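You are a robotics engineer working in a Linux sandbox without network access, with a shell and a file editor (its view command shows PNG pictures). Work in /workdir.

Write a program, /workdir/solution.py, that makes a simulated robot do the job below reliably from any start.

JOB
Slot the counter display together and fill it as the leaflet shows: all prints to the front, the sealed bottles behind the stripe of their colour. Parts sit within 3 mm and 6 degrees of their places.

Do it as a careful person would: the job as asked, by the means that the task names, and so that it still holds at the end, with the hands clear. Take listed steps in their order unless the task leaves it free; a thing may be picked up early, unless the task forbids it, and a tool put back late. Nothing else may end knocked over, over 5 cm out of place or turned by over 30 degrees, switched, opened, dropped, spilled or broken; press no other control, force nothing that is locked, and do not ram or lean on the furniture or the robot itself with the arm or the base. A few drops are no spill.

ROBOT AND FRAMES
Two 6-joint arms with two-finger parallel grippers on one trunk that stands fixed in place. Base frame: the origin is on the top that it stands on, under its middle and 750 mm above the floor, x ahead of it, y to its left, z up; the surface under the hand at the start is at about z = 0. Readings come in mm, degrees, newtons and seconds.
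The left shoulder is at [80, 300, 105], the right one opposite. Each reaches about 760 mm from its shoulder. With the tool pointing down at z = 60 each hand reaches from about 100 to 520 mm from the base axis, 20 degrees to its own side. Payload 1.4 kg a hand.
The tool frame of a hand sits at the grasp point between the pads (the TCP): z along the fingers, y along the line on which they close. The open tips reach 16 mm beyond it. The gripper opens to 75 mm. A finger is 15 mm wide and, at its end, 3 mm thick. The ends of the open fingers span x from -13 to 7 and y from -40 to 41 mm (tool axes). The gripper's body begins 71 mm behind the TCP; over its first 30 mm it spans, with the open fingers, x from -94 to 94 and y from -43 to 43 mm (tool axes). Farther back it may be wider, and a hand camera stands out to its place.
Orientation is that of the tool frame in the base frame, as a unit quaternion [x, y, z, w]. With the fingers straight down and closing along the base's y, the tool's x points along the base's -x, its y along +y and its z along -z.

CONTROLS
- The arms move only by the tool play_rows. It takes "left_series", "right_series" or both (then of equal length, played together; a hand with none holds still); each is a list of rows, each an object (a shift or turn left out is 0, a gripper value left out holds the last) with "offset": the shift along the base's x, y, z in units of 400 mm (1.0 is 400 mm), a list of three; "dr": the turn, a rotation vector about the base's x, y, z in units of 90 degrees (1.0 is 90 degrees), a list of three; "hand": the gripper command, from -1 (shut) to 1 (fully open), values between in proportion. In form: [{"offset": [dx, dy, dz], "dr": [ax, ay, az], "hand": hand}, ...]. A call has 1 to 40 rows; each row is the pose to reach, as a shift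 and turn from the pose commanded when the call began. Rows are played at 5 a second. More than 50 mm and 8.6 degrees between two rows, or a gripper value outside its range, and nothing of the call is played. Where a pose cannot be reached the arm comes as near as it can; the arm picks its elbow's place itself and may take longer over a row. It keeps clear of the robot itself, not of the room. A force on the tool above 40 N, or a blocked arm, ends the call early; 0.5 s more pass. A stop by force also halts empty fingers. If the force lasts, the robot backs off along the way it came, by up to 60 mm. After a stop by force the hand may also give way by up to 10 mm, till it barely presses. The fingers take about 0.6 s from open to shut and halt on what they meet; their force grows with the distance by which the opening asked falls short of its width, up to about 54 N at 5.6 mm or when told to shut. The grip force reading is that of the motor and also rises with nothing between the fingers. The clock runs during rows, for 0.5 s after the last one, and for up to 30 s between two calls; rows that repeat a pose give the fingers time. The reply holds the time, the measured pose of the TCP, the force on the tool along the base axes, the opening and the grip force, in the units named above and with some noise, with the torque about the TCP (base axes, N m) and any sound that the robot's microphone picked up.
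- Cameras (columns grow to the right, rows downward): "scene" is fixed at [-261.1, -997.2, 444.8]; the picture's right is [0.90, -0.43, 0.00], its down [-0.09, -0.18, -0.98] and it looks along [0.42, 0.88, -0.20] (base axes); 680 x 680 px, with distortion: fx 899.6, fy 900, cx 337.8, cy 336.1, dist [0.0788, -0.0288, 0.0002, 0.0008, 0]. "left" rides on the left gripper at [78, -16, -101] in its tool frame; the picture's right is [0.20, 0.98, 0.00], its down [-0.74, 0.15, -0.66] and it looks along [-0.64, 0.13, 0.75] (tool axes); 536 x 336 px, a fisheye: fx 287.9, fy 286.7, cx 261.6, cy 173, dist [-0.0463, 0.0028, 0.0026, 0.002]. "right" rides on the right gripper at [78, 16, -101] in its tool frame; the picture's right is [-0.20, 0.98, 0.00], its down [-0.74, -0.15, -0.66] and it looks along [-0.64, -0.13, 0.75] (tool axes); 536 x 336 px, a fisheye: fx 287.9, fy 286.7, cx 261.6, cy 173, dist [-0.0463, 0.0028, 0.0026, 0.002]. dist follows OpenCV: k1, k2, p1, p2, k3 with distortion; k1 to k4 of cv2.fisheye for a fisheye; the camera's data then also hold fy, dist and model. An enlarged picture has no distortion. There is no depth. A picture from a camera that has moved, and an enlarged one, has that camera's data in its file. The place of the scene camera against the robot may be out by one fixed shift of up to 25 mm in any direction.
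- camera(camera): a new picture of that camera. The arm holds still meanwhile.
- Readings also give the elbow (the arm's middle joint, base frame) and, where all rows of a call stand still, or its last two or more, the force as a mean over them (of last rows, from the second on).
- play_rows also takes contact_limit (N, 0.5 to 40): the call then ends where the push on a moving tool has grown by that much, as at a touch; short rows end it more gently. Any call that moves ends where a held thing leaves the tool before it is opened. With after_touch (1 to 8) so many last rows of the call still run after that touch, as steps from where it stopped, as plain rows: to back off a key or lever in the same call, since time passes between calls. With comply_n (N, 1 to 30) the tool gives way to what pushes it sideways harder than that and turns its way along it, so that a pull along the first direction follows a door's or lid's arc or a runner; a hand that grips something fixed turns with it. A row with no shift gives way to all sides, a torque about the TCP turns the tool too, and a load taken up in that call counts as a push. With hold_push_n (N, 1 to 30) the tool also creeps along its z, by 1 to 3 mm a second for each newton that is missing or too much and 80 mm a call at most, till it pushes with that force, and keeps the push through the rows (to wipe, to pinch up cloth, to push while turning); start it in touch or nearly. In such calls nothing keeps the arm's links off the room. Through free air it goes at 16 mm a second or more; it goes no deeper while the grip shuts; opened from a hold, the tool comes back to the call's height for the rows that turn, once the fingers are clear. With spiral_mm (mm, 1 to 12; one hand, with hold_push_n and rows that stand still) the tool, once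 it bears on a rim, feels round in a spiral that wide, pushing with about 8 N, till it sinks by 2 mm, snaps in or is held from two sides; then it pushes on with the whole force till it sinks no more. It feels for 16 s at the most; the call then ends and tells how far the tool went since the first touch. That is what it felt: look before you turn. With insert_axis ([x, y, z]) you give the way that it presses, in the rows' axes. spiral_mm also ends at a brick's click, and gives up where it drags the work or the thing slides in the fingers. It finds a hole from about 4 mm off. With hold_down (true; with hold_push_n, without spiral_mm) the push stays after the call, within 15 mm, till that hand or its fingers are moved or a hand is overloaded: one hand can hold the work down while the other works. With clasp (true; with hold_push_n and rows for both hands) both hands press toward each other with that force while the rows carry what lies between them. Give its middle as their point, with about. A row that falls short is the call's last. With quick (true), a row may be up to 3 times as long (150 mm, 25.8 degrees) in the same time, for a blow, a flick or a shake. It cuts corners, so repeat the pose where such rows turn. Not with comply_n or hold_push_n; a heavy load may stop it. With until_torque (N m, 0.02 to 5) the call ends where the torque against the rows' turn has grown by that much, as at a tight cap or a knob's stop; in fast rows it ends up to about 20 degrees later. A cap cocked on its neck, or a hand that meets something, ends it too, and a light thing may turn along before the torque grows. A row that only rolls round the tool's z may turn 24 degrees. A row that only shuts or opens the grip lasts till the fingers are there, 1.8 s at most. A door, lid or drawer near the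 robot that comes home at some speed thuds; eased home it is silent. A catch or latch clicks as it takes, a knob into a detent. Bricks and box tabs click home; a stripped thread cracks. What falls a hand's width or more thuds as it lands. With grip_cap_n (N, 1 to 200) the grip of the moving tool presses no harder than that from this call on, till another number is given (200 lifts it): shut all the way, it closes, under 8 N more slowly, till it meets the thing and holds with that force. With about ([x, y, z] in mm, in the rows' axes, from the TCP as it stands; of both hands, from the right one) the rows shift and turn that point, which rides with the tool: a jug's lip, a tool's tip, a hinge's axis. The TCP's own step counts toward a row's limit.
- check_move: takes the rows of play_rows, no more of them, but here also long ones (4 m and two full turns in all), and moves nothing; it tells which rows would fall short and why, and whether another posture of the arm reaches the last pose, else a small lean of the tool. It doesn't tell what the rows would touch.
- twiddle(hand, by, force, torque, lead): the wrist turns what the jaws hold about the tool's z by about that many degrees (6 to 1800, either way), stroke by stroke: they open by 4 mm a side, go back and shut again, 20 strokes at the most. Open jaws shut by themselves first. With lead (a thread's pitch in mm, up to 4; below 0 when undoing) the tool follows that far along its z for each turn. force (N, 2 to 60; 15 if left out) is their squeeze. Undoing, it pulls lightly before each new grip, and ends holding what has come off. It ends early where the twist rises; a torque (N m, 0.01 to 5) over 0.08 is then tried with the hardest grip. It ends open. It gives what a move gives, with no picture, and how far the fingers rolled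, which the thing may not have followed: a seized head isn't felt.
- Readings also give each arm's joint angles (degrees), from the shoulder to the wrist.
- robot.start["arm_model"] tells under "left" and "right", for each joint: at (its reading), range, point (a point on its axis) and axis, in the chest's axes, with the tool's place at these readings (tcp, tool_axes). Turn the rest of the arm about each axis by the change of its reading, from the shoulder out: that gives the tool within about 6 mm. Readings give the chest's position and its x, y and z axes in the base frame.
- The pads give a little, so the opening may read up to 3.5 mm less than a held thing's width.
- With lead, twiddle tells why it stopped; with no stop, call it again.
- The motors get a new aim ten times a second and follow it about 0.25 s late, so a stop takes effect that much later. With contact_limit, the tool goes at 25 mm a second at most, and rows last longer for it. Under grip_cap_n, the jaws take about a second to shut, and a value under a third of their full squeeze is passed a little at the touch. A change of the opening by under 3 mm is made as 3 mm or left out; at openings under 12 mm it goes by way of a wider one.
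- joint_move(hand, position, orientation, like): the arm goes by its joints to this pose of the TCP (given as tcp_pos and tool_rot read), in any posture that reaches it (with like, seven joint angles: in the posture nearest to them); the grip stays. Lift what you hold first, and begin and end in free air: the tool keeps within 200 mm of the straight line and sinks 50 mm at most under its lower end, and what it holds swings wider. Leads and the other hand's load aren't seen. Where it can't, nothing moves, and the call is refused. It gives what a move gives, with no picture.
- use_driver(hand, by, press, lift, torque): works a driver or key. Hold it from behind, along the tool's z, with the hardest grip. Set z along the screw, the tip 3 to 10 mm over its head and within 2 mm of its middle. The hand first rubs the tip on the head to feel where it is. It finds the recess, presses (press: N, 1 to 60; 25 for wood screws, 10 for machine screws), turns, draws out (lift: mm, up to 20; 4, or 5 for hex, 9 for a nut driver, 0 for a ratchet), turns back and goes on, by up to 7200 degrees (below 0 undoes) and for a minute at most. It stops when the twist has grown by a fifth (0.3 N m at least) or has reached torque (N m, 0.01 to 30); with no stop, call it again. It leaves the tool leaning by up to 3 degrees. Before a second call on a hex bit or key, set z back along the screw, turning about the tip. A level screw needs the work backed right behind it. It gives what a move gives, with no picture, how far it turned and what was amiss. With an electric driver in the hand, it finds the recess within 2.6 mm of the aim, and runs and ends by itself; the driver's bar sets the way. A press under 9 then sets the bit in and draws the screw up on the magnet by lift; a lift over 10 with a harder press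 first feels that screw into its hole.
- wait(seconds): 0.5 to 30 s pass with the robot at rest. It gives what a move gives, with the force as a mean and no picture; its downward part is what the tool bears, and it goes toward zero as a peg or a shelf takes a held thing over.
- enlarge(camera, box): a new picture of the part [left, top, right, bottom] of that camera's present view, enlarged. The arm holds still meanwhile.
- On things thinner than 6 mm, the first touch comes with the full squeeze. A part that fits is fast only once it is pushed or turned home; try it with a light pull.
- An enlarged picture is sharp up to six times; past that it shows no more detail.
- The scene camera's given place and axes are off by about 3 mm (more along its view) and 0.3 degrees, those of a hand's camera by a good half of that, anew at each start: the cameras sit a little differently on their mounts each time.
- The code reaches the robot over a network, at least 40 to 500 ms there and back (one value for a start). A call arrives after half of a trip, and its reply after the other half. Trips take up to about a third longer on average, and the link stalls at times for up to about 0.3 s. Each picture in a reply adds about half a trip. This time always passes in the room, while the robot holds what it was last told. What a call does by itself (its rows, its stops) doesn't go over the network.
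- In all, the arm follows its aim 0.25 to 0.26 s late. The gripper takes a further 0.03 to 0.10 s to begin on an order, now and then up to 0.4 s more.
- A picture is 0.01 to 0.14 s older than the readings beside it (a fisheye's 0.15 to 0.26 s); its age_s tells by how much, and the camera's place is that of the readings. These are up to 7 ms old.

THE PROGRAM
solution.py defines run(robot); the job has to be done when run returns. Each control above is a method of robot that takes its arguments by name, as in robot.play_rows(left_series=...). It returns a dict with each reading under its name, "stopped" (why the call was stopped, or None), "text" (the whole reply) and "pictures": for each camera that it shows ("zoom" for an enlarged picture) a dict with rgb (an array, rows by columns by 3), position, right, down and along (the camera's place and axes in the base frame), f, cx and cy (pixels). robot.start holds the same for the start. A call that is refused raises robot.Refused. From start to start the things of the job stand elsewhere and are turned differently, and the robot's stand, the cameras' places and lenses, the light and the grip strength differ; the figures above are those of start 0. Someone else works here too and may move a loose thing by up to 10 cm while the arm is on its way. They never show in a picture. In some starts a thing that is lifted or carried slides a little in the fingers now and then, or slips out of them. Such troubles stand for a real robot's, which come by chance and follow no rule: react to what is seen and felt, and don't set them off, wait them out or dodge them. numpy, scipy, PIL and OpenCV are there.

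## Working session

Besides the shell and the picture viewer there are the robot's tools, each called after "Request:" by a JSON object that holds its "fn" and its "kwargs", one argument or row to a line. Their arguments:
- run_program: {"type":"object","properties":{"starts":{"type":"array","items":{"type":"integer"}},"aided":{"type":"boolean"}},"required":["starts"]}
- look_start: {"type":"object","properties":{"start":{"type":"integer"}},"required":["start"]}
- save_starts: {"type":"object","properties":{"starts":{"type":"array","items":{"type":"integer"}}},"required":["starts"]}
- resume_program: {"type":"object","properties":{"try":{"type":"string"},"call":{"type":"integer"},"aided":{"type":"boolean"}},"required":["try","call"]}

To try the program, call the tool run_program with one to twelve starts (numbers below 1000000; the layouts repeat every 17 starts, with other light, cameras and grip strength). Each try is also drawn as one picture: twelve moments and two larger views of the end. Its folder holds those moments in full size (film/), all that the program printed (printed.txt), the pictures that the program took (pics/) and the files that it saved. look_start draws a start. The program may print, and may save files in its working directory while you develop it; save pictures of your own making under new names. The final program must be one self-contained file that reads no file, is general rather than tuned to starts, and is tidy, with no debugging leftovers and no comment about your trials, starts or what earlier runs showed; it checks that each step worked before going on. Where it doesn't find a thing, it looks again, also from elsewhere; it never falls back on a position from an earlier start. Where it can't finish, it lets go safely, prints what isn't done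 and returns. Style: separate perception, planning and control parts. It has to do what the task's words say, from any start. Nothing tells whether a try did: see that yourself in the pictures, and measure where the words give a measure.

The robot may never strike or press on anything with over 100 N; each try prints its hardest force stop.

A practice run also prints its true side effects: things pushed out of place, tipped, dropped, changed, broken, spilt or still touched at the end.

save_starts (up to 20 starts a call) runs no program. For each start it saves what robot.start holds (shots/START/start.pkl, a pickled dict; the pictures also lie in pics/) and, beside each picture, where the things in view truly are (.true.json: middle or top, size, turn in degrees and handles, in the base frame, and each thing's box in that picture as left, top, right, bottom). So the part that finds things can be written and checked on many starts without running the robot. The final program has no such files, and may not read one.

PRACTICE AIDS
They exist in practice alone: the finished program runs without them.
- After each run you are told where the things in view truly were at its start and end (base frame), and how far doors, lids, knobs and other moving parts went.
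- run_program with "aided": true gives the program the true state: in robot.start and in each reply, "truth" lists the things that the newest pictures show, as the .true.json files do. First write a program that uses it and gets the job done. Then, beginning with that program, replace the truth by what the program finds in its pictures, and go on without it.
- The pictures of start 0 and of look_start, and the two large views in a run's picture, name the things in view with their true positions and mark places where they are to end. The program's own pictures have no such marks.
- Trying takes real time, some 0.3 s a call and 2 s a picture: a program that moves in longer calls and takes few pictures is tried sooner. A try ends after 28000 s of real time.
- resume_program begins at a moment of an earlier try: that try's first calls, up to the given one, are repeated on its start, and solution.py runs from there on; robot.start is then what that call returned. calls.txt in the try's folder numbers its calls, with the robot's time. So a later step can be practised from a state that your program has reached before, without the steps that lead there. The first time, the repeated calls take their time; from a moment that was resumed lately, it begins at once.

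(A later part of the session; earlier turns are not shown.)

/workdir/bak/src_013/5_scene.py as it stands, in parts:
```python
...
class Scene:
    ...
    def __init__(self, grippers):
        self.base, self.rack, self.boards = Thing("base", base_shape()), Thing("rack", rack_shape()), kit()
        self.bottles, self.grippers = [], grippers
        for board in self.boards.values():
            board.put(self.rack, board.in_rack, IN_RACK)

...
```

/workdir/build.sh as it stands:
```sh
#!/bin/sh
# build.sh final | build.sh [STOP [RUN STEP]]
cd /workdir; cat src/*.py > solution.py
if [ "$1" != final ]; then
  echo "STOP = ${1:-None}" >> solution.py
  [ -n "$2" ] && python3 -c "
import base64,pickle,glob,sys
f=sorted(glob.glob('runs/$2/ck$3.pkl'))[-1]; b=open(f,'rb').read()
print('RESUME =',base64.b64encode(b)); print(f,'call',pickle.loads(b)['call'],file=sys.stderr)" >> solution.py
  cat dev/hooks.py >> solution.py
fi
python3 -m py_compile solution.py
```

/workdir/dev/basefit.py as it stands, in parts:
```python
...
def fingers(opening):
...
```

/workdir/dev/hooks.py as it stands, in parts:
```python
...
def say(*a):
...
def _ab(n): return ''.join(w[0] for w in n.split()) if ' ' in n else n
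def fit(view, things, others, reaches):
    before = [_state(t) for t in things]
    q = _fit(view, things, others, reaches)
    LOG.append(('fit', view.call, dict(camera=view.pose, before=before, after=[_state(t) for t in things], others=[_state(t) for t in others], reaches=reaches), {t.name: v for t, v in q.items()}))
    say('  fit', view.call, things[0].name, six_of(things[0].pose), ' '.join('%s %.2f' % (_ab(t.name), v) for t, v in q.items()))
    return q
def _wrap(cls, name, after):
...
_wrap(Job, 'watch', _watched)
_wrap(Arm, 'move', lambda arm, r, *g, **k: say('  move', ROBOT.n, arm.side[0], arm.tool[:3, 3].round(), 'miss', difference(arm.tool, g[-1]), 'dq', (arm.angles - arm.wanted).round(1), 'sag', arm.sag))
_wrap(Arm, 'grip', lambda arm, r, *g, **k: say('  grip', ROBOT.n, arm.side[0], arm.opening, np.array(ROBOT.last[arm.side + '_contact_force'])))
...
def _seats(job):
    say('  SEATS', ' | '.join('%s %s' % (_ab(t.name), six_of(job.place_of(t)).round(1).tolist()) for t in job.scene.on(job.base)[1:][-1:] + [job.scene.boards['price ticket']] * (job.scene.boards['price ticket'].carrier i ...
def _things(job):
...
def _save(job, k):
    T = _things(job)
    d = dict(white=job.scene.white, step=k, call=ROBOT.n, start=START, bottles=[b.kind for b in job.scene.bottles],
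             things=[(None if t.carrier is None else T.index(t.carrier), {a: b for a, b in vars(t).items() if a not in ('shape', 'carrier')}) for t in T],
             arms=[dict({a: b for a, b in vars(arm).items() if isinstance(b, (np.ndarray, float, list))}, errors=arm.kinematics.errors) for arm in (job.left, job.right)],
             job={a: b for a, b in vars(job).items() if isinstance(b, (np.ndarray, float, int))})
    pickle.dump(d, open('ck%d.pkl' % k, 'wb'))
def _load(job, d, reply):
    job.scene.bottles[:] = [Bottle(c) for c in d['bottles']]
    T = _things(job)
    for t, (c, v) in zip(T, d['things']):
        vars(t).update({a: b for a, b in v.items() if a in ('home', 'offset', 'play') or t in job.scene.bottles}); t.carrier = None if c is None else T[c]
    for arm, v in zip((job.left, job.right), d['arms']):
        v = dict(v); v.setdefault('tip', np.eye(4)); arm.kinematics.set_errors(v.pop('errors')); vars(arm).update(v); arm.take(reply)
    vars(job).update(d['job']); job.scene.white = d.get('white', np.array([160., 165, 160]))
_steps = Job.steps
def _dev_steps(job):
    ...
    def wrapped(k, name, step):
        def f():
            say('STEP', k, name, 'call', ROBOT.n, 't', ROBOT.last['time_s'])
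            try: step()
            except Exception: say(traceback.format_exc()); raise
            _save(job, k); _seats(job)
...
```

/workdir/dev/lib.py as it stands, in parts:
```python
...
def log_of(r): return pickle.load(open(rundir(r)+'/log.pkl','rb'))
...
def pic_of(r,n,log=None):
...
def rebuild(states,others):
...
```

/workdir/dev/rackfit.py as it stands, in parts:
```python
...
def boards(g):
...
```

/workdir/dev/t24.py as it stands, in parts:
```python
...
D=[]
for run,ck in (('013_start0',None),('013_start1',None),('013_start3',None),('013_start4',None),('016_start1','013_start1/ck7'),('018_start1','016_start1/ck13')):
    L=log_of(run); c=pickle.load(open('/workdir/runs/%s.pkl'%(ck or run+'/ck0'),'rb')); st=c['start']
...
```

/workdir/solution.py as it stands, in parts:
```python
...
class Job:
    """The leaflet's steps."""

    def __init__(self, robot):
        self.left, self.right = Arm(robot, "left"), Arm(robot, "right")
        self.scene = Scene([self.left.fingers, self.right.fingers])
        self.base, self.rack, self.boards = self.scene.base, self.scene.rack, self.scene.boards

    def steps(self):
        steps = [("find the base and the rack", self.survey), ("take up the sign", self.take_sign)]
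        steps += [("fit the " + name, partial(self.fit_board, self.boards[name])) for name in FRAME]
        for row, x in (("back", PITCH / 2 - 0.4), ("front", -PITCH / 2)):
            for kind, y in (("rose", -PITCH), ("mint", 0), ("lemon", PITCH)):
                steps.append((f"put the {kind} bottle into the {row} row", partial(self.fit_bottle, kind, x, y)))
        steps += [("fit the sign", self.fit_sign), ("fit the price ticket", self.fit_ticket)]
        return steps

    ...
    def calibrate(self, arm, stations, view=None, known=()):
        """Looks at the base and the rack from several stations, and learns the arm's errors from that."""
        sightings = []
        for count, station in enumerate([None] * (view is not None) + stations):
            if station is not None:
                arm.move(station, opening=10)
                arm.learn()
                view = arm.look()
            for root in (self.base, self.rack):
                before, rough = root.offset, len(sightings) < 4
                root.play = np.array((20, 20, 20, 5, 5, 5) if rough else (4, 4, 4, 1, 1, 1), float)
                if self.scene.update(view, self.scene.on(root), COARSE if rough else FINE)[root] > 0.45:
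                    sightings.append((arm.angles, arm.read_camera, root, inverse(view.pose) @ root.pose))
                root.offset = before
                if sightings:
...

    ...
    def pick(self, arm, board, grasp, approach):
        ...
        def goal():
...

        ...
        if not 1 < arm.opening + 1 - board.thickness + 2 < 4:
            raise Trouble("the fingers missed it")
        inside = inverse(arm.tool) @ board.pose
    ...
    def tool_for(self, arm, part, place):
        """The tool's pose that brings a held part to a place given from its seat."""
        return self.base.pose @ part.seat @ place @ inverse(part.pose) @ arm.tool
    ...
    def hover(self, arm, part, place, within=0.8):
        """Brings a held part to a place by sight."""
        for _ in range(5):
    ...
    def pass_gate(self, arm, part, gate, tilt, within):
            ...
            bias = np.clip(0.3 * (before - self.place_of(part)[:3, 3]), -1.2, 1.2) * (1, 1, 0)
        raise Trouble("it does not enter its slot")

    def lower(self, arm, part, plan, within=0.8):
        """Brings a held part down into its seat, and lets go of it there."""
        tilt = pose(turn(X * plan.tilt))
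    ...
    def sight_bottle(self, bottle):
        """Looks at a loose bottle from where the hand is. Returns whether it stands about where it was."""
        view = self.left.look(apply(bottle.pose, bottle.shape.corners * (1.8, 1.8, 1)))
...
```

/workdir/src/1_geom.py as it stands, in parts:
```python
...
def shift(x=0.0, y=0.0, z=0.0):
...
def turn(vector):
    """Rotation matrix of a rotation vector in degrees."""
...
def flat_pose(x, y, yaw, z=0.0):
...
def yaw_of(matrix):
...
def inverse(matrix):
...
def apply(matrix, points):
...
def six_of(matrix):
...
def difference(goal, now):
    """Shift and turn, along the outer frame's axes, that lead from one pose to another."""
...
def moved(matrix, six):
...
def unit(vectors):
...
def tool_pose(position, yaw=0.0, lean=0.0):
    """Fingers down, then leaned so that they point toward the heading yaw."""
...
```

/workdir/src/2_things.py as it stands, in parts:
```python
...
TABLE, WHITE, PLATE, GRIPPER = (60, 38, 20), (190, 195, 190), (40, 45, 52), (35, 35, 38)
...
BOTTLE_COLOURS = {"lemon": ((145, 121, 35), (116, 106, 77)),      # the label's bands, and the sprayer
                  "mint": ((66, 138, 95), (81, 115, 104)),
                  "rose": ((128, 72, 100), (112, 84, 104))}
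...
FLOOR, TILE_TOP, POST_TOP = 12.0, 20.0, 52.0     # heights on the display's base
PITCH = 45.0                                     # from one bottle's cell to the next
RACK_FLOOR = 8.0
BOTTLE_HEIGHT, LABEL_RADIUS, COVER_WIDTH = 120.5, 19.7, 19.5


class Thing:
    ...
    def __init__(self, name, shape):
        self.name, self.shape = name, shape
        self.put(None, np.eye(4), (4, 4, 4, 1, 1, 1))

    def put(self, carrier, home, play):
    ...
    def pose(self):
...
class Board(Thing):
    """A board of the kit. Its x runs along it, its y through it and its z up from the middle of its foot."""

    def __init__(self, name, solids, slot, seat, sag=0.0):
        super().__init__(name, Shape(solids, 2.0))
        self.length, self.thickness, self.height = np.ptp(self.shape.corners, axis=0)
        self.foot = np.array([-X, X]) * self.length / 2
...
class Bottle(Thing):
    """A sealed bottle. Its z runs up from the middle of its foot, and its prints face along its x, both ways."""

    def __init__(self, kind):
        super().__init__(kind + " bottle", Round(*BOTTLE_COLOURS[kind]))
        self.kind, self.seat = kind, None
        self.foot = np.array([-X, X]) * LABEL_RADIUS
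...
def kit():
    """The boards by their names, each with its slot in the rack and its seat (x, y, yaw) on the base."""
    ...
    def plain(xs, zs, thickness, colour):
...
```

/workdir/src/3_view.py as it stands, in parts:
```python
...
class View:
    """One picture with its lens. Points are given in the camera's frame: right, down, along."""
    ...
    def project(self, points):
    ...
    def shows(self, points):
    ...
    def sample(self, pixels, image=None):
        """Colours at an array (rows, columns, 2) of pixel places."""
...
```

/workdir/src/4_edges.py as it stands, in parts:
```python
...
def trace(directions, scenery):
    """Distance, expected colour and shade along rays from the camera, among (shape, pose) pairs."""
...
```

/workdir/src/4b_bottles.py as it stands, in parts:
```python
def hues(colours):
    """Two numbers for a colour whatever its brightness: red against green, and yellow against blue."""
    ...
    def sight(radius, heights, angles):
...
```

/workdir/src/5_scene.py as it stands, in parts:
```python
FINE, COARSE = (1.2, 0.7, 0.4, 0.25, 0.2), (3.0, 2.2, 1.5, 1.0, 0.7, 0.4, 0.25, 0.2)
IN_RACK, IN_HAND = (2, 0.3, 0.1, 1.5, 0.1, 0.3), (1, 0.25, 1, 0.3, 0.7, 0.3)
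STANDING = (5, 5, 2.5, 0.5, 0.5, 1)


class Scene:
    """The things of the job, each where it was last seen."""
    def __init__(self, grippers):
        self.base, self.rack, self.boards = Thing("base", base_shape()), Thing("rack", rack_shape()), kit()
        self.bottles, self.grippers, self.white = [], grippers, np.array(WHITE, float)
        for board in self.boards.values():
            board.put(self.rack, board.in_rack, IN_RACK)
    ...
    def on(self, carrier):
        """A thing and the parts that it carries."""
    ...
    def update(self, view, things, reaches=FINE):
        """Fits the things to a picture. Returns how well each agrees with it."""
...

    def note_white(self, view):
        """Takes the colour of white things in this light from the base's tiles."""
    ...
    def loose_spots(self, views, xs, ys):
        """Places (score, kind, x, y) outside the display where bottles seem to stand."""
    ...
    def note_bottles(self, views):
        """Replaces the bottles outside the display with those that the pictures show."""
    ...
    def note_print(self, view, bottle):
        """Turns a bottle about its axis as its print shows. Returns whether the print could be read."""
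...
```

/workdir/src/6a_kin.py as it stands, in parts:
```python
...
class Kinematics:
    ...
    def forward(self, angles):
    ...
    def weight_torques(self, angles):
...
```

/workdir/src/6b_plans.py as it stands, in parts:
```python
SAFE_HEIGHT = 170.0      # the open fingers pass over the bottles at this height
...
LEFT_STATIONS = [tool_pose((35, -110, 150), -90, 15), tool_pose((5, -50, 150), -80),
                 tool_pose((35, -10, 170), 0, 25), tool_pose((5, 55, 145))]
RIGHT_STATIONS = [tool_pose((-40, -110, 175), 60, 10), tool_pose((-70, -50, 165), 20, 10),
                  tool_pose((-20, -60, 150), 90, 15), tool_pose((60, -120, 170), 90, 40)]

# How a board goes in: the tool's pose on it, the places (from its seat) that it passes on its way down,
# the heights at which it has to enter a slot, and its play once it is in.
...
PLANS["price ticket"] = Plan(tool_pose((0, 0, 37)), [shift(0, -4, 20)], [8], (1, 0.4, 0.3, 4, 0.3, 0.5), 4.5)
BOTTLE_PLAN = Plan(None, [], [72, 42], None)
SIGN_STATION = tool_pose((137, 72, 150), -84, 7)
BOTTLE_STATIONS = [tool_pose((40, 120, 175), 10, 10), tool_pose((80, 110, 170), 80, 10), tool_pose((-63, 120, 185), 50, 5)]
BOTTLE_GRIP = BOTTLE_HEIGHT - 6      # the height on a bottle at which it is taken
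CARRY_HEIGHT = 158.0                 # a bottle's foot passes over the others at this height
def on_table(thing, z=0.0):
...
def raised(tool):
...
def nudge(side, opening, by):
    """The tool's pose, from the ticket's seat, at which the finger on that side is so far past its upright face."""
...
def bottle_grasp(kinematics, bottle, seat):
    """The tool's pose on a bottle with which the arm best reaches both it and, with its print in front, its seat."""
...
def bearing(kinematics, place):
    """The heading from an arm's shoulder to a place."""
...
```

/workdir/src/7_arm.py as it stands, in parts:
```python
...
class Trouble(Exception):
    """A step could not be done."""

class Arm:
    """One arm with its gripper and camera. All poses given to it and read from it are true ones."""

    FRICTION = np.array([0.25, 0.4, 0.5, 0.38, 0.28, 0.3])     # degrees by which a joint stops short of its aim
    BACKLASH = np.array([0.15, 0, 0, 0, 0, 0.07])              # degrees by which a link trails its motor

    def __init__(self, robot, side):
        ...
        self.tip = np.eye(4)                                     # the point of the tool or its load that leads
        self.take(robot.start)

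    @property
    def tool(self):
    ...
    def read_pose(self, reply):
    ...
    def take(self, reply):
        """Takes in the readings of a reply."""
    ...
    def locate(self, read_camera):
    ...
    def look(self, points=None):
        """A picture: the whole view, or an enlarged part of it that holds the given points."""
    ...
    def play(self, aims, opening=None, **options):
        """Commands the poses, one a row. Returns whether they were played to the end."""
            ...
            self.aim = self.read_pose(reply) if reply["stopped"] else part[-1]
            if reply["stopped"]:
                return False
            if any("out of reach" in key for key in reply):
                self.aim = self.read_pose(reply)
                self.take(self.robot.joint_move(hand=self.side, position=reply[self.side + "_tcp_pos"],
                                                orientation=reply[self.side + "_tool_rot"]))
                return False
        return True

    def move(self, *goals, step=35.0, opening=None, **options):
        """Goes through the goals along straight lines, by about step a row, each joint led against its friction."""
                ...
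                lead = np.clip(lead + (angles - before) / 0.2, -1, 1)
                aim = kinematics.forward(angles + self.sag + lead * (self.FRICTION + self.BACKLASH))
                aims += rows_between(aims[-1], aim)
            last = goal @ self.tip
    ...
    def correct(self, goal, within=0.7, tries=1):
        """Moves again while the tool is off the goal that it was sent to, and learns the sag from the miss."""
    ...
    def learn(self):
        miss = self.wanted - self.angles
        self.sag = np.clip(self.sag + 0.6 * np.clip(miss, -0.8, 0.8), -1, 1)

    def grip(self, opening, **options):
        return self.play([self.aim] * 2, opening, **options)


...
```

View /workdir/v/a.png

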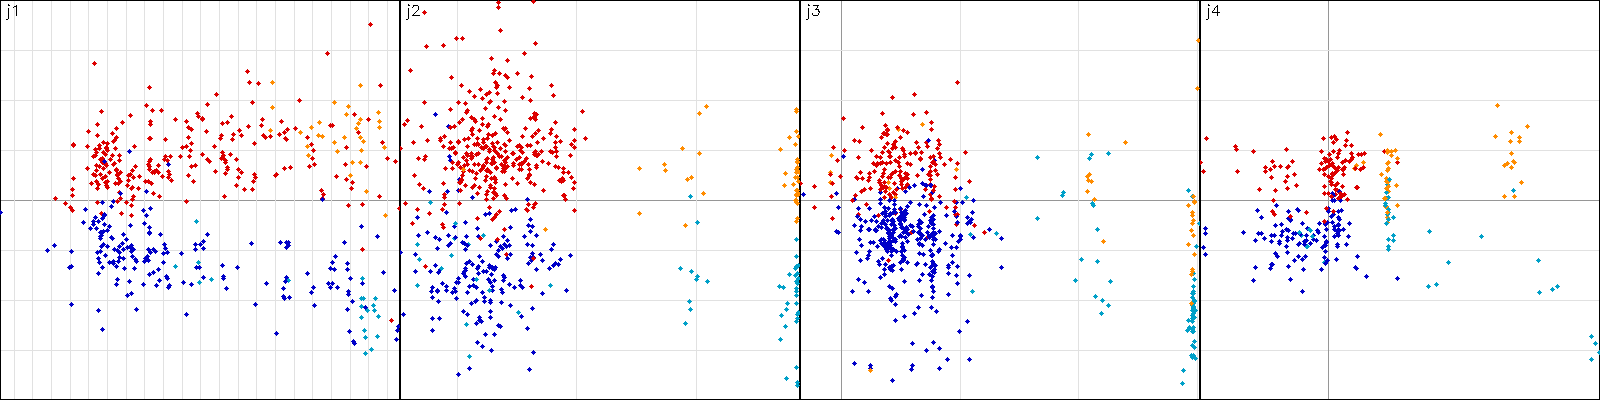

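```bash
cd /workdir && cp -r src bak/src_019 && python3 - <<'E'
p='src/7_arm.py'; s=open(p).read()
s=s.replace('''    FRICTION = np.array([0.25, 0.4, 0.5, 0.38, 0.28, 0.3])     # degrees by which a joint stops short of its aim
''','''    FRICTION = np.array([0.25, 0.15, 0.52, 0.31, 0.28, 0.3])   # degrees by which a joint stops short of its aim
    LOAD_FRICTION = np.array([0, 0.06, 0, 0.15, 0.1, 0])       # and so much more for each N m that it bears
''')
s=s.replace('''class Arm:''','''class Slipped(Trouble):
    """A held part has left the fingers."""


class Arm:''')
s=s.replace('''        self.take(robot.start)

''','''        self.load, self.load_opening, self.taken_at = None, 0.0, None
        self.take(robot.start)

''',1)
s=s.replace('''            if reply["stopped"]:
                return False
            if any("out of reach" in key for key in reply):
                self.aim = self.read_pose(reply)
                self.take(self.robot.joint_move(hand=self.side, position=reply[self.side + "_tcp_pos"],
                                                orientation=reply[self.side + "_tool_rot"]))
                return False
        return True
''','''            if self.load is not None and self.opening < self.load_opening / 2:
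                self.load, self.tip = None, np.eye(4)
                raise Slipped("it slipped out of the fingers")
            if reply["stopped"]:
                return False
            if any("out of reach" in key for key in reply):
                self.rest_here(reply)
                return False
        return True

    def rest_here(self, reply):
        """After rows that fell short, makes the pose reached the pose commanded."""
        try:
            self.take(self.robot.joint_move(hand=self.side, position=reply[self.side + "_tcp_pos"],
                                            orientation=reply[self.side + "_tool_rot"]))
        except self.robot.Refused:
            pass
        self.aim = self.read_pose(reply)
''')
s=s.replace('''                aim = kinematics.forward(angles + self.sag + lead * (self.FRICTION + self.BACKLASH))
''','''                friction = self.FRICTION + self.LOAD_FRICTION * np.abs(np.r_[0, kinematics.weight_torques(angles), 0])
                aim = kinematics.forward(angles + self.sag + lead * (friction + self.BACKLASH))
''')
s=s.replace("np.clip(miss, -0.8, 0.8), -1, 1)","np.clip(miss, -0.8, 0.8), -1.3, 1.3)")
s=s.replace('''    def grip(self, opening, **options):
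        return self.play([self.aim] * 2, opening, **options)
''','''    def grip(self, part):
        """Shuts the fingers. Returns whether they hold something as thick as the part."""
        self.play([self.aim] * 2, 0, grip_cap_n=part.squeeze)
        if 0.35 < self.opening and abs(self.opening + 1 - part.thickness) < 1 + part.thickness / 8:
            self.load, self.load_opening, self.taken_at = part, self.opening, self.tool
        return self.load is part

    def release(self):
        self.load, self.tip = None, np.eye(4)
        self.play([self.aim] * 2, self.opening + 12)

    def lead_with(self, part):
        """From now on the part's foot keeps to the way that is asked, where the tool cannot."""
        self.tip = shift(*(inverse(self.tool) @ part.pose)[:3, 3])
''')
open(p,'w').write(s)

p='src/2_things.py'; s=open(p).read()
s=s.replace('''BOTTLE_HEIGHT, LABEL_RADIUS, COVER_WIDTH = 120.5, 19.7, 19.5''','''BOTTLE_HEIGHT, LABEL_RADIUS = 120.5, 19.7''')
s=s.replace('''middle of its foot."""

    def __init__(self, name, solids, slot, seat, sag=0.0):''','''middle of its foot."""

    squeeze = 200

    def __init__(self, name, solids, slot, seat, sag=0.0):''')
s=s.replace('''both ways."""

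    def __init__(self, kind):''','''both ways."""

    squeeze, thickness = 35, 19.5      # it is held by its clear cover

    def __init__(self, kind):''')
open(p,'w').write(s)

p='src/5_scene.py'; s=open(p).read()
s=s.replace('''STANDING = (5, 5, 2.5, 0.5, 0.5, 1)
''','''STANDING, LET_GO = (5, 5, 2.5, 0.5, 0.5, 1), (1.5, 0.7, 1.5, 2, 1.5, 0.7)
SLID = (6, 1.5, 6, 2, 6, 2)
WORK_AREA = (170, 460), (-80, 420)
''')
s=s.replace('''        self.bottles, self.grippers, self.white = [], grippers, np.array(WHITE, float)
''','''        self.bottles, self.grippers = [], grippers
        self.white, self.stripes = np.array(WHITE, float), {}
''')
s=s.replace('''    def note_white(''','''    def best_of(self, view, part, guesses, play, reaches=FINE):
        """Fits a part from each guess of its offset, and keeps the fit that agrees best. Returns that agreement."""
        fits = []
        for guess in guesses:
            part.put(part.carrier, guess, play)
            fits.append((self.update(view, [part], reaches)[part], part.offset))
        agreement, offset = max(fits, key=lambda pair: pair[0])
        part.put(part.carrier, offset, play)
        return agreement

    def follow(self, view, part, agreement):
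        """Where a held part agrees badly with the picture, tries whether it has slid in the fingers."""
        if agreement > 0.6:
            return agreement
        offset = part.offset
        slid = self.best_of(view, part, [offset], SLID, COARSE)
        if slid < max(agreement + 0.12, 0.35):
            slid = self.best_of(view, part, [offset @ slide for slide in part.slides], SLID, COARSE) if agreement < 0.25 else 0
        if slid < max(agreement + 0.12, 0.35):
            part.offset = offset
            return agreement
        return slid

    def find(self, view, root):
        """Searches a picture for the base or the rack. Returns whether it was found."""
        before = root.offset
        root.offset, score = search(view, self.on(root), [view.fingers], *WORK_AREA, (-28, -14, 0, 14, 28))
        root.play = np.array((20, 20, 20, 5, 5, 5), float)
        found = score > 0.3 and self.update(view, self.on(root), COARSE)[root] > 0.3
        root.put(None, root.offset if found else before, ON_TABLE)
        return found

    def note_stripes(self, view):
        """Reads which kind of bottle belongs behind each stripe of the front board. Returns whether that was plain."""
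        placed = inverse(view.pose) @ self.boards["front board"].pose
        spots = np.mgrid[-39.4:40:39.4, -14:15:4, -2:-1, 12:46:4]
        points = np.stack([spots[0] + spots[1], spots[2], spots[3]], -1).reshape(3, -1, 3)
        seen = np.median(hues(view.sample(view.project(apply(placed, points))) * 150 / self.white), axis=1)
        bands = hues([band for band, _ in BOTTLE_COLOURS.values()])
        kinds = [list(BOTTLE_COLOURS)[k] for k in np.argmax(unit(seen) @ unit(bands).T, axis=1)]
        self.stripes = dict(zip((PITCH, 0, -PITCH), kinds))
        return len(set(kinds)) == 3 and np.linalg.norm(seen, axis=1).min() > 0.15

    def note_white(''')
open(p,'w').write(s)

p='src/2_things.py'; s=open(p).read()
s=s.replace("np.eye(4), (4, 4, 4, 1, 1, 1))","np.eye(4), ON_TABLE)")
s=s.replace("RACK_FLOOR = 8.0\n","RACK_FLOOR = 8.0\nON_TABLE = (4, 4, 4, 1, 1, 1)\n")
s=s.replace('''    squeeze = 200
''','''    squeeze = 200
    slides = [pose(turn(Y * angle), (x, 0, z)) for x, angle in ((0, 0), (-8, 0), (8, 0), (-6, 9), (6, -9)) for z in (0, -10)]
''')
s=s.replace('''clear cover
''','''clear cover
    slides = [pose(turn(Y * angle), (-2 * angle, 0, z)) for angle in (0, -6, 6) for z in (0, -10)]
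''')
open(p,'w').write(s)

p='src/6b_plans.py'; s=open(p).read()
a=s.index('# How a board goes in'); b=s.index('SIGN_STATION')
s=s[:a]+'''SEARCH_STATIONS = [tool_pose((290, 215, SAFE_HEIGHT)), tool_pose((290, 90, 215), -30, 15),
                   tool_pose((260, 320, SAFE_HEIGHT), 0, 10), tool_pose((380, 230, SAFE_HEIGHT), -50, 10)]


def gate(height, attitude=np.eye(4)):
    """The places, from a part's seat, over a slot's mouth at that height and inside it."""
    return shift(z=height + 3.5) @ attitude, shift(z=height - 10) @ attitude


def left_corner_first(inward):
    """The sign tilted in its own plane about its left corner, which is set a little toward the middle."""
    return shift(inward - 64.5) @ pose(turn(-Y * 6)) @ shift(64.5)


# How a part goes in: the tool's pose on it, the places (from its seat) that it passes on its way down,
# the slots that it has to enter, its play once it is in, and its pose on the seat as it is let go.
Plan = namedtuple("Plan", "grasp way gates play home", defaults=[np.eye(4)])
SIDE_PLAN = Plan(tool_pose((-4, 0, 58), 0, 20), [shift(z=52)], [gate(40)], (0.4, 0.4, 0.3, 0.8, 0.3, 0.4))
SHORT_PLAN = Plan(tool_pose((-26, 0, 44), 0, 15), [shift(z=62)], [gate(50), gate(25), gate(8)],
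                  (0.4, 0.4, 0.3, 1.5, 0.5, 0.4))
PLANS = {
    "left side board": SIDE_PLAN,
    "right side board": SIDE_PLAN,
    "long divider": Plan(tool_pose((-5, 0, 43), 0, 10), [flat_pose(0, 0, 20, 85), flat_pose(0, 0, 20, 16)], [gate(8)],
                         (0.4, 0.4, 0.3, 4, 0.3, 0.3)),
    "left short divider": SHORT_PLAN,
    "right short divider": SHORT_PLAN,
    "front board": Plan(tool_pose((-8, 0, 45), 0, 12), [shift(0, -4, 62), shift(0, -4, 46)], [gate(40)],
                        (0.4, 0.4, 0.3, 0.8, 0.3, 0.4)),
}
FRAME = list(PLANS)
PLANS["sign"] = Plan(tool_pose((40, 0, 160), 180, 70), [shift(0, 14, 62), shift(0, 4, 50) @ left_corner_first(2)],
                     [gate(40, left_corner_first(2)), (shift(z=31) @ left_corner_first(0), shift(-0.5, 0, 27))],
                     (0.4, 0.4, 0.3, 1, 0.3, 0.4))
LEANING = pose(turn(X * 4.5))        # holding the ticket so, the gripper clears the bottles
PLANS["price ticket"] = Plan(tool_pose((0, 0, 37)), [shift(0, -4, 20) @ LEANING], [gate(8, LEANING)],
                             (1, 0.4, 0.3, 4, 0.3, 0.5), LEANING)
BOTTLE_PLAN = Plan(None, [], [gate(72), gate(42)], (1, 1, 0.3, 0.3, 0.3, 1))
STRIPE_STATION = tool_pose((-75, 0, 130), 0, 5)
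'''+s[b:]
open(p,'w').write(s)
E
cat > src/8_job.py <<'E'


class Job:
    """The leaflet's steps."""

    def __init__(self, robot):
        self.left, self.right = Arm(robot, "left"), Arm(robot, "right")
        self.scene = Scene([self.left.fingers, self.right.fingers])
        self.base, self.rack, self.boards = self.scene.base, self.scene.rack, self.scene.boards

    def steps(self):
        """The sign is taken up first because it stands in the way of the boards beside it."""
        steps = [("find the base and the rack", self.survey), ("take up the sign", self.take_sign)]
        steps += [("fit the " + name, partial(self.fit_board, self.boards[name])) for name in FRAME]
        for row, x in (("back", PITCH / 2 - 0.4), ("front", -PITCH / 2)):
            for column, y in (("right", -PITCH), ("middle", 0), ("left", PITCH)):
                steps.append((f"fill the {row} {column} cell", partial(self.fit_bottle, x, y)))
        return steps + [("fit the sign", self.fit_sign), ("fit the price ticket", self.fit_ticket)]

    # ---- finding the base and the rack

    def survey(self):
        arm = self.left
        for hand in (self.left, self.right):
            hand.move(raised(hand.tool))
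        view = self.find([self.base, self.rack])
        self.calibrate(arm, [on_table(self.base) @ station for station in LEFT_STATIONS], view)
        view = arm.look()
        self.scene.update(view, [self.base])
        self.scene.note_white(view)

    def find(self, missing):
        """Searches from one station after another till the things are found. Returns the last picture."""
        arm = self.left
        for station in SEARCH_STATIONS:
            arm.move(raised(arm.tool), station, opening=None if arm.load else 75)
            view = arm.look()
            missing = [root for root in missing if not self.scene.find(view, root)]
            if not missing:
                return view
        raise Trouble(f"the {missing[0].name} is not found")

    def calibrate(self, arm, stations, view=None, known=()):
        """Looks at the base and the rack from several stations, and learns the arm's errors from that."""
        sightings = []
        for station in [None] * (view is not None) + stations:
            if station is not None:
                arm.move(station, opening=10)
                arm.learn()
                view = arm.look()
            for root in (self.base, self.rack):
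                before, rough = root.offset, len(sightings) < 4
                root.play = np.array((20, 20, 20, 5, 5, 5) if rough else ON_TABLE, float)
                if self.scene.update(view, self.scene.on(root), COARSE if rough else FINE)[root] > 0.45:
                    sightings.append((arm.angles, arm.read_camera, root, inverse(view.pose) @ root.pose))
                root.put(None, before, ON_TABLE)
                if sightings:
                    calibrate(arm.kinematics, sightings, known)
                arm.locate(view.read_pose)
                view.pose = arm.camera.pose

    # ---- bringing a held part into its seat

    def tool_for(self, arm, part, place):
        """The tool's pose that brings a held part to a place given from its seat."""
        return self.base.pose @ part.seat @ place @ inverse(part.pose) @ arm.tool

    def place_of(self, part):
        return inverse(self.base.pose @ part.seat) @ part.pose

    def watch(self, arm, part, close=True):
        """Looks at a held part and the display, with the left hand's camera. Returns how well the base agrees."""
        scene, bottle = self.scene, isinstance(part, Bottle)
        around = np.vstack([apply(part.pose, part.foot * 1.2), apply(self.base.pose @ part.seat, part.foot * 1.2)])
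        around = np.vstack([around + 25 * axis for axis in (X, -X, Y, -Y)])
        if bottle:
            around = np.vstack([around, apply(part.pose, part.shape.corners)])
        view = self.left.look(around if close else None)
        things = [thing for thing in scene.on(self.base) if not isinstance(thing, Bottle)]
        agreement = scene.update(view, things + [part], FINE if close and arm is self.left else COARSE)
        scene.follow(view, part, agreement[part])
        if bottle:
            scene.note_print(view, part)
        part.put(part.carrier, part.offset, BOTTLE_IN_HAND if bottle else IN_HAND if arm is self.left else IN_OTHER_HAND)
        if bottle or arm is self.right:
            arm.lead_with(part)
        return agreement[self.base]

    def hover(self, arm, part, place, within):
        """Brings a held part to a place by sight."""
        for _ in range(5):
            goal = self.tool_for(arm, part, place)
            arm.move(goal, step=12)
            arm.correct(goal, within, 2)
            self.watch(arm, part)
            miss = np.abs(apply(self.place_of(part), part.foot) - apply(place, part.foot)).max(axis=0)
            if np.all(miss < (1.3 * within, within, 3)):
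                return

    def pass_gate(self, arm, part, over, inside, within):
        """Lowers a held part into a slot. Where it lands on the rim, it starts again from against its slide."""
        bias = np.eye(4)
        for _ in range(10):
            self.hover(arm, part, bias @ over, within)
            before = self.place_of(part)[:3, 3]
            arm.move(self.tool_for(arm, part, bias @ inside), step=2.5)
            self.watch(arm, part)
            if np.max((apply(self.place_of(part), part.foot) - apply(inside, part.foot))[:, 2]) < 7:
                return
            bias = shift(*np.clip(0.3 * (before - self.place_of(part)[:3, 3]), -1.2, 1.2)[:2])
        raise Trouble("it does not enter its slot")

    def lower(self, arm, part, plan, within=0.8):
        """Brings a held part down into its seat, and lets go of it there."""
        if self.watch(arm, part, close=False) < 0.25 and self.watch(arm, part, close=False) < 0.25:
            raise Moved(self.base)
        for place in plan.way:
            self.hover(arm, part, place, 2.0)
        for over, inside in plan.gates:
            self.pass_gate(arm, part, over, inside, within)
        for press in (5, 8, 11):
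            arm.move(self.tool_for(arm, part, shift(z=-press) @ plan.home), step=5)
            self.watch(arm, part)
            if apply(self.place_of(part), part.foot)[:, 2].max() < 2:
                break
        arm.move(self.tool_for(arm, part, shift(z=-1) @ plan.home))
        place = self.place_of(part)
        arm.release()
        part.put(self.base, part.seat @ place, LET_GO)

    def check_seat(self, part, plan):
        """Looks whether a part that was let go sits in its place."""
        view = self.left.look()
        self.scene.update(view, [thing for thing in self.scene.on(self.base) if thing is not part])
        self.scene.best_of(view, part, [part.seat @ plan.home, part.offset], LET_GO)
        if np.abs(apply(self.place_of(part), part.foot) - part.foot).max() > 3:
            raise Trouble("it does not sit in its place")
        part.home, part.play = part.seat, np.array(plan.play, float)

    # ---- boards

    def pick(self, arm, board, approach):
        """Takes a board by its faces and draws it up out of its slot."""
        root, grasp = board.carrier, PLANS[board.name].grasp

        def goal():
            return on_table(board, board.pose[2, 3]) @ grasp

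        arm.move(approach @ goal(), opening=24)
        agreement = self.scene.update(arm.look(), self.scene.on(root), COARSE)
        if max(agreement[root], agreement[board]) < 0.3:
            raise Moved(root)
        near = moved(goal(), 0.2 * six_of(approach))
        arm.move(near, step=20)
        arm.correct(near, 1.5)
        self.scene.update(arm.look(), self.scene.on(root))
        held = goal()
        arm.move(held, step=8)
        arm.correct(held, 1.2, 2)
        if not arm.grip(board):
            arm.release()
            arm.move(approach @ held, step=12)
            raise Trouble("the fingers missed it")
        inside, flat = inverse(arm.tool) @ board.pose, inverse(grasp)
        flat[[0, 2], 3] = inside[[0, 2], 3]
        board.put(arm.camera, inverse(arm.camera.pose) @ arm.tool @ flat, (1.5, 1.5, 1.5, 0.7, 1, 0.7))
        arm.move(shift(z=28 if root is self.rack else 60) @ held, step=7)

    def fit_board(self, board):
        arm, plan = self.left, PLANS[board.name]
        if arm.load is None:
            arm.move(raised(arm.tool), raised(on_table(board) @ plan.grasp), opening=24)
            self.pick(arm, board, shift(z=55))
        start = self.tool_for(arm, board, plan.way[0])
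        arm.move(shift(0, 30, 70) @ arm.tool, shift(z=100 - plan.way[0][2, 3]) @ start, shift(z=6) @ start)
        self.lower(arm, board, plan)
        arm.move(shift(z=30) @ arm.tool, step=12)
        self.check_seat(board, plan)

    def take_sign(self):
        arm = self.right
        self.left.move(on_table(self.base) @ LEFT_STATIONS[-1])
        self.calibrate(arm, [on_table(self.rack) @ station for station in RIGHT_STATIONS], known=(self.base, self.rack))
        self.pick(arm, self.boards["sign"], shift(y=-60))
        arm.move(shift(0, -150, 5) @ arm.tool, step=20)

    def fit_sign(self):
        """The right hand brings the sign, and the left one watches from behind the display."""
        arm, sign, plan = self.right, self.boards["sign"], PLANS["sign"]
        station = on_table(self.base) @ SIGN_STATION
        self.left.move(raised(self.left.tool), shift(0, 40, 30) @ station, station, opening=2)
        self.scene.update(self.left.look(), self.scene.on(self.base), COARSE)
        if arm.load is None:
            self.pick(arm, sign, shift(y=-60))
        else:
            start = self.tool_for(arm, sign, plan.way[0])
            arm.move(shift(10, -200, 15) @ start, shift(10, 0, 10) @ start, step=25)
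        sign.play = np.array((6, 6, 6, 1.5, 1.5, 1.5))
        self.lower(arm, sign, plan)
        arm.move(shift(0, -60, 20) @ arm.tool, step=12)
        self.check_seat(sign, plan)
        arm.move(shift(30, -330, 30) @ arm.tool, step=25)
        self.left.move(*(on_table(self.base) @ tool_pose((x, y, 175), -90) for x, y in ((135, 130), (-100, 130), (-100, -60))))

    def fit_ticket(self):
        """The ticket has play enough to lean: where it does, a finger pushes it just past upright."""
        arm, ticket = self.left, self.boards["price ticket"]
        self.fit_board(ticket)
        by, side = 2.3, 0
        for _ in range(6):
            view = arm.look(apply(self.base.pose @ ticket.seat, ticket.shape.corners * (2.5, 40, 1)))
            self.scene.update(view, [thing for thing in self.scene.on(self.base) if thing is not ticket])
            self.scene.best_of(view, ticket, [ticket.seat @ lean for lean in TICKET_LEANS], (1.5, 0.3, 0.3, 1.5, 0.3, 0.5))
            lean = six_of(self.place_of(ticket))[3]
            if abs(lean) < 4.5:
                return arm.move(shift(-40, 0, 100) @ arm.tool)
            by, side = by + 0.7 if np.sign(lean) == side else 2.3, np.sign(lean)
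            beside, pushed = (self.base.pose @ ticket.seat @ nudge(side, 14, depth) for depth in (-7, by))
            arm.move(shift(z=15) @ beside, beside, step=5, opening=14)
            arm.move(moved(beside, 0.8 * difference(pushed, beside)), step=2)
            arm.learn()
            arm.move(pushed, step=2)
            arm.move(shift(z=10) @ pushed, shift(z=30) @ beside, step=3)
        raise Trouble("it leans")

    # ---- bottles

    def read_stripes(self):
        arm = self.left
        for lift in (0, 25):
            arm.move(raised(arm.tool), on_table(self.base, lift) @ STRIPE_STATION, opening=75)
            view = arm.look()
            self.scene.update(view, self.scene.on(self.base), COARSE)
            if self.scene.note_stripes(view):
                return
        self.scene.stripes = {}
        raise Trouble("the stripes cannot be read")

    def find_bottles(self, stations):
        arm, views = self.left, []
        for station in stations:
            arm.move(raised(arm.tool), on_table(self.base) @ station, opening=75)
            views.append(arm.look())
        self.scene.note_bottles(views)

    def sight_bottle(self, bottle):
        """Looks at a loose bottle from where the hand is. Returns whether it stands about where it was."""
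        view = self.left.look(apply(bottle.pose, bottle.shape.corners * (1.8, 1.8, 1)))
        x, y = bottle.pose[:2, 3]
        spots = [spot for spot in self.scene.loose_spots([view], (x - 20, x + 20), (y - 20, y + 20)) if spot[1] == bottle.kind]
        if not spots:
            return False
        bottle.put(None, flat_pose(*spots[0][2:], yaw_of(bottle.pose), 2), STANDING)
        return self.scene.update(view, [bottle], COARSE)[bottle] > 0.45 and self.scene.note_print(view, bottle)

    def take_bottle(self, bottle):
        """Takes a bottle by its cover from above. Returns whether that worked."""
        arm = self.left
        station = flat_pose(*bottle.pose[:2, 3], bearing(arm.kinematics, bottle.pose)) @ tool_pose((-40, 0, 165), 0, 10)
        arm.move(raised(arm.tool), station, opening=50)
        arm.learn()
        if not self.sight_bottle(bottle):
            return False
        grasp, flip = bottle_grasp(arm.kinematics, bottle, self.base.pose @ bottle.seat)
        bottle.offset = bottle.offset @ flat_pose(0, 0, flip)
        for height in (38, 14):
            goal = shift(z=height) @ on_table(bottle, bottle.pose[2, 3]) @ grasp
            arm.move(goal, step=15 if height < 20 else 35, opening=42)
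            arm.correct(goal, 2)
            if not self.sight_bottle(bottle):
                return False
        goal = on_table(bottle, bottle.pose[2, 3]) @ grasp
        arm.move(goal, step=8)
        arm.correct(goal, 1.2, 2)
        if not arm.grip(bottle):
            arm.move(arm.tool, opening=42)
            return False
        bottle.put(arm.camera, inverse(arm.camera.pose) @ bottle.pose, (4, 4, 1, 2, 2, 1))
        arm.lead_with(bottle)
        arm.move(shift(z=25) @ arm.tool, step=10)
        return True

    def fetch_bottle(self, kind, seat):
        for stations in (None, BOTTLE_STATIONS, BOTTLE_STATIONS, MORE_BOTTLE_STATIONS, MORE_BOTTLE_STATIONS):
            if stations:
                self.find_bottles(stations)
            for bottle in self.scene.bottles:
                if bottle.kind == kind and bottle.carrier is None:
                    bottle.seat = seat
                    if self.take_bottle(bottle):
                        return
        raise Trouble(f"no {kind} bottle is found")

    def fit_bottle(self, x, y):
        arm = self.left
        if not self.scene.stripes:
            self.read_stripes()
        if arm.load is None:
            self.fetch_bottle(self.scene.stripes[y], flat_pose(x, y, 0, TILE_TOP))
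        bottle = arm.load
        above = [self.tool_for(arm, bottle, shift(z=z)) for z in (CARRY_HEIGHT - TILE_TOP, 112)]
        arm.move(shift(z=CARRY_HEIGHT - bottle.pose[2, 3]) @ arm.tool, *above, step=25)
        self.lower(arm, bottle, BOTTLE_PLAN, 1.2)
        arm.move(shift(z=42) @ arm.tool, step=12)
        self.check_seat(bottle, BOTTLE_PLAN)

    # ---- when things go wrong

    def attempt(self, step):
        """Does a step, and starts it again where it fails."""
        for tries_left in (2, 1, 0):
            try:
                return step()
            except Moved as moved_thing:
                if not tries_left:
                    raise
                self.find([moved_thing.thing])
            except Slipped:
                raise
            except Trouble:
                if not tries_left:
                    raise

    def stand_down(self):
        """Sets what the hands hold back where it was taken, and lifts them clear."""
        for arm, away in ((self.left, shift(z=60)), (self.right, shift(0, -150, 20))):
            try:
                if arm.load is not None:
                    height = max(arm.tool[2, 3] + 60, arm.taken_at[2, 3] + (150 if arm is self.left else 30))
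                    over = shift(z=25) @ arm.taken_at
                    arm.move(*(shift(z=height - tool[2, 3]) @ tool for tool in (arm.tool, over)), over, step=20)
                    arm.correct(over, 0.8, 3)
                    arm.move(arm.taken_at, step=4)
                    arm.release()
                    arm.move(away @ arm.tool, step=15)
                arm.move(raised(arm.tool))
            except Trouble:
                continue


def run(robot):
    job = Job(robot)
    steps = job.steps()
    for done, (name, step) in enumerate(steps):
        try:
            job.attempt(step)
        except (Trouble, robot.Refused) as trouble:
            print(f"Could not {name}: {trouble}.")
            job.stand_down()
            print("Not done:", "; ".join(name for name, _ in steps[done:]))
            return
    print("The display is put together and filled.")
E
python3 - <<'E'
p='/workdir/src/7_arm.py'; s=open(p).read()
s=s.replace('''class Slipped(Trouble):''','''class Moved(Trouble):
    """The base or the rack is not where it was."""

    def __init__(self, thing):
        super().__init__(f"the {thing.name} is not where it was")
        self.thing = thing


class Slipped(Trouble):''')
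open(p,'w').write(s)
p='/workdir/src/5_scene.py'; s=open(p).read()
s=s.replace("SLID = (6, 1.5, 6, 2, 6, 2)\n","IN_OTHER_HAND, BOTTLE_IN_HAND = (1.5, 1.5, 1.5, 0.5, 0.7, 0.5), (1.5, 1.5, 0.7, 0.7, 0.7, 1)\nSLID = (6, 1.5, 6, 2, 6, 2)\n")
open(p,'w').write(s)
p='/workdir/src/6b_plans.py'; s=open(p).read()
s=s.replace("BOTTLE_GRIP =","""MORE_BOTTLE_STATIONS = [tool_pose((120, 20, 175), 10, 15), tool_pose((130, 170, 175), 30, 20),
                        tool_pose((20, 220, 175), 70, 20), tool_pose((-90, 130, 175), 85, 10)]
BOTTLE_GRIP =""")
s=s.replace("BOTTLE_PLAN =","TICKET_LEANS = [shift(y=0.07 * lean) @ pose(turn(X * lean)) for lean in (-9, -6, -3, 0, 3, 6, 9)]\nBOTTLE_PLAN =")
open(p,'w').write(s)
p='/workdir/dev/hooks.py'; s=open(p).read()
s=s.replace("d = dict(white=job.scene.white,","d = dict(white=job.scene.white, stripes=job.scene.stripes, loads=[a.load and T.index(a.load) for a in (job.left, job.right)],")
s=s.replace("    vars(job).update(d['job']);","""    for arm in (job.left, job.right):
        arm.load = ([t for t in T if t.carrier is arm.camera] + [None])[0]
        if arm.load is not None and arm.taken_at is None: arm.load_opening = arm.opening; arm.taken_at = arm.tool
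    job.scene.stripes = d.get('stripes', {})
    vars(job).update(d['job']);""")
s=s.replace("""    say('  SEATS', ' | '.join('%s %s' % (_ab(t.name), six_of(job.place_of(t)).round(1).tolist()) for t in job.scene.on(job.base)[1:][-1:] + [job.scene.boards['price ticket']] * (job.scene.boards['price ticket'].carrier is job.base)))""","    pass")
s=s.replace("_wrap(Arm, 'move'","""_best_of = Scene.best_of
def best_of(sc, view, part, guesses, play, *a):
    global _quiet; _quiet = True
    r = _best_of(sc, view, part, guesses, play, *a); _quiet = False
    say('  best_of', view.call, _ab(part.name), len(guesses), '%.2f' % r, six_of(inverse(part.seat) @ part.offset) if part.carrier is sc.base else six_of(inverse(guesses[0]) @ part.offset)); return r
Scene.best_of = best_of; _quiet = False
_wrap(Scene, 'note_stripes', lambda sc, r, *a: say('  stripes', r, sc.stripes))
_wrap(Scene, 'find', lambda sc, r, view, root: say('  FIND', root.name, r, six_of(root.pose)))
_search = search
def search(*a):
    r = _search(*a); say('    search', six_of(r[0]), '%.2f' % r[1]); return r
_pass_gate = Job.pass_gate
def pass_gate(job, arm, part, over, inside, within):
    n = ROBOT.n; _pass_gate(job, arm, part, over, inside, within); say('  GATE', _ab(part.name), '%.0f' % (inside[2, 3] + 10), 'calls', ROBOT.n - n)
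Job.pass_gate = pass_gate
_wrap(Arm, 'move'""",1)
s=s.replace("    say('  fit', view.call","    if not _quiet: say('  fit', view.call")
s=s.replace("except Exception: say(traceback.format_exc()); raise","except Trouble as e: say('  TROUBLE', ROBOT.n, repr(e)); raise\n            except Exception: say(traceback.format_exc()); raise")
open(p,'w').write(s)
E
./build.sh None 016_start1 13; cd dev; cat > t25.py <<'E'
from lib import *
# ticket lean from several guesses, offline
for r,n in (('018_start1',609),('018_start1',613),('017_start1',499),('019_start1',653),('019_start1',616)):
    L=log_of(r); e=[e for e in L if e[0]=='fit' and e[1]<=n][-1]
    v=View(pic_of(r,n)); T,O=rebuild(e[2]['after'],e[2]['others'])
    if e[1]==n: v.pose=e[2]['camera']
    else:
        v0=View(pic_of(r,e[1])); v.pose=e[2]['camera']@inverse(v0.read_pose)@v.read_pose
        for o in O:
            if o.name=='gripper' and o.pose[1,3]>0: o.offset=v.pose@inverse(e[2]['camera'])@o.pose
    tk=[t for t in T if t.name=='price ticket'][0]; rest=[t for t in T if t is not tk]; seat=kit()['price ticket'].seat
    q=fit(v,rest,O+[tk],COARSE); out=[]
    for g in TICKET_LEANS:
        tk.put(T[0],seat@g,(1.5,0.3,0.3,1.5,0.3,0.5)); a=fit(v,[tk],O+rest,FINE)[tk]; s=six_of(inverse(seat)@tk.offset); out.append('%.2f:%.1f/%.1f'%(a,s[3],s[1]))
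    print(r,n,'%.2f'%q[T[0]],' '.join(out))
E
OMP_NUM_THREADS=1 python3 t25.py
```

```text
018_start1 609 0.64 0.08:-9.0/-0.6 0.11:-6.1/-0.4 0.64:-2.3/-0.3 0.09:0.0/-0.0 0.26:2.8/0.2 0.60:6.7/0.4 0.59:7.5/0.7
018_start1 613 0.53 0.05:-8.9/-0.6 0.02:-6.0/-0.4 0.04:-2.9/-0.2 0.08:-0.4/0.0 0.56:3.4/0.2 0.19:5.8/0.4 0.52:8.7/0.6
017_start1 499 0.84 0.06:-9.0/-0.6 0.15:-5.9/-0.4 0.68:-2.0/-0.3 0.05:-0.0/0.0 0.28:2.9/0.2 0.55:6.6/0.4 0.55:7.5/0.7
019_start1 653 0.62 0.12:-8.7/-0.7 0.55:-4.9/-0.5 0.61:-4.0/-0.1 0.50:-0.1/-0.0 0.29:3.6/0.2 0.17:6.0/0.4 0.47:9.6/0.6
019_start1 616 0.66 0.12:-9.0/-0.6 0.11:-6.0/-0.4 0.11:-2.9/-0.2 0.05:0.0/0.0 0.57:2.8/0.2 0.21:5.7/0.4 0.06:9.1/0.6runs/016_start1/ck13.pkl call 441
```

```bash
cd /workdir && python3 - <<'E'
p='src/5_scene.py'; s=open(p).read()
s=s.replace('''    def note_white(''','''    def note_lean(self, view, ticket):
        """Finds by how much the ticket leans in its slot: its outline has to cover what is yellow. Returns that lean."""
        eye = inverse(view.pose)
        seat = eye @ self.base.pose @ ticket.seat
        points = apply(seat, np.mgrid[-26:26:1.0, -8:8:0.2, ticket.height:ticket.height + 1].reshape(3, -1).T)
        points = points[view.shows(points)]
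        hiding = trace(unit(points), [(thing.shape, eye @ thing.pose) for thing in self.grippers + [self.base]])
        points = points[np.isfinite(hiding[0]) & (hiding[0] > np.linalg.norm(points, axis=1))]
        yellow = hues(view.sample(view.project(points)[None])[0] * 150 / self.white)[:, 1] > 0.35
        places = {lean: shift(y=0.06 * lean) @ pose(turn(X * lean)) for lean in np.arange(-12, 12.1, 0.5)}
        lean = max(places, key=lambda lean: np.sum(np.isfinite(trace(unit(points), [(ticket.shape, seat @ places[lean])])[0]) == yellow))
        ticket.offset = ticket.seat @ places[lean]
        return lean

    def note_white(''')
open(p,'w').write(s)
p='src/6b_plans.py'; s=open(p).read()
import re
s=re.sub(r"TICKET_LEANS = .*\n","",s); open(p,'w').write(s)
p='src/8_job.py'; s=open(p).read()
s=s.replace('''            self.scene.best_of(view, ticket, [ticket.seat @ lean for lean in TICKET_LEANS], (1.5, 0.3, 0.3, 1.5, 0.3, 0.5))
            lean = six_of(self.place_of(ticket))[3]
''','''            lean = self.scene.note_lean(view, ticket)
''')
s=s.replace('''        if np.abs(apply(self.place_of(part), part.foot) - part.foot).max() > 3:''','''        if np.abs(apply(self.place_of(part), part.foot) - part.foot).max() > 3.5:''')
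open(p,'w').write(s)
p='dev/t25.py'; s=open(p).read()
s=s[:s.index("    for g in TICKET")]+'''    sc=Scene([o for o in O if o.name=='gripper']); sc.base=T[0]; sc.white=pickle.load(open('/workdir/runs/018_start1/ck15.pkl','rb'))['white']; tk.seat=seat; tk.height=32
    print(r,n,sc.note_lean(v,tk))
'''
open(p,'w').write(s)
p='dev/hooks.py'; s=open(p).read()
s=s.replace("_wrap(Scene, 'note_stripes'","_wrap(Scene, 'note_lean', lambda sc, r, *a: say('  LEAN', r))\n_wrap(Scene, 'note_stripes'")
open(p,'w').write(s)
E
cd dev; OMP_NUM_THREADS=1 python3 t25.py; cd ..; ./build.sh None 016_start1 13
```

```text
018_start1 609 7.5
018_start1 613 9.0
017_start1 499 7.5
019_start1 653 -5.0
019_start1 616 8.0runs/016_start1/ck13.pkl call 441
```

```bash
cd /workdir && sed -i 's/            if abs(lean) < 4.5:/            if -6 < lean < 3:/; s/by, side = 2.3, 0/by, side = 2.1, 0/; s/== side else 2.3, np.sign(lean)/== side else 2.1, np.sign(lean)/' src/8_job.py && ./build.sh None 016_start1 13
```

```text
runs/016_start1/ck13.pkl call 441
```

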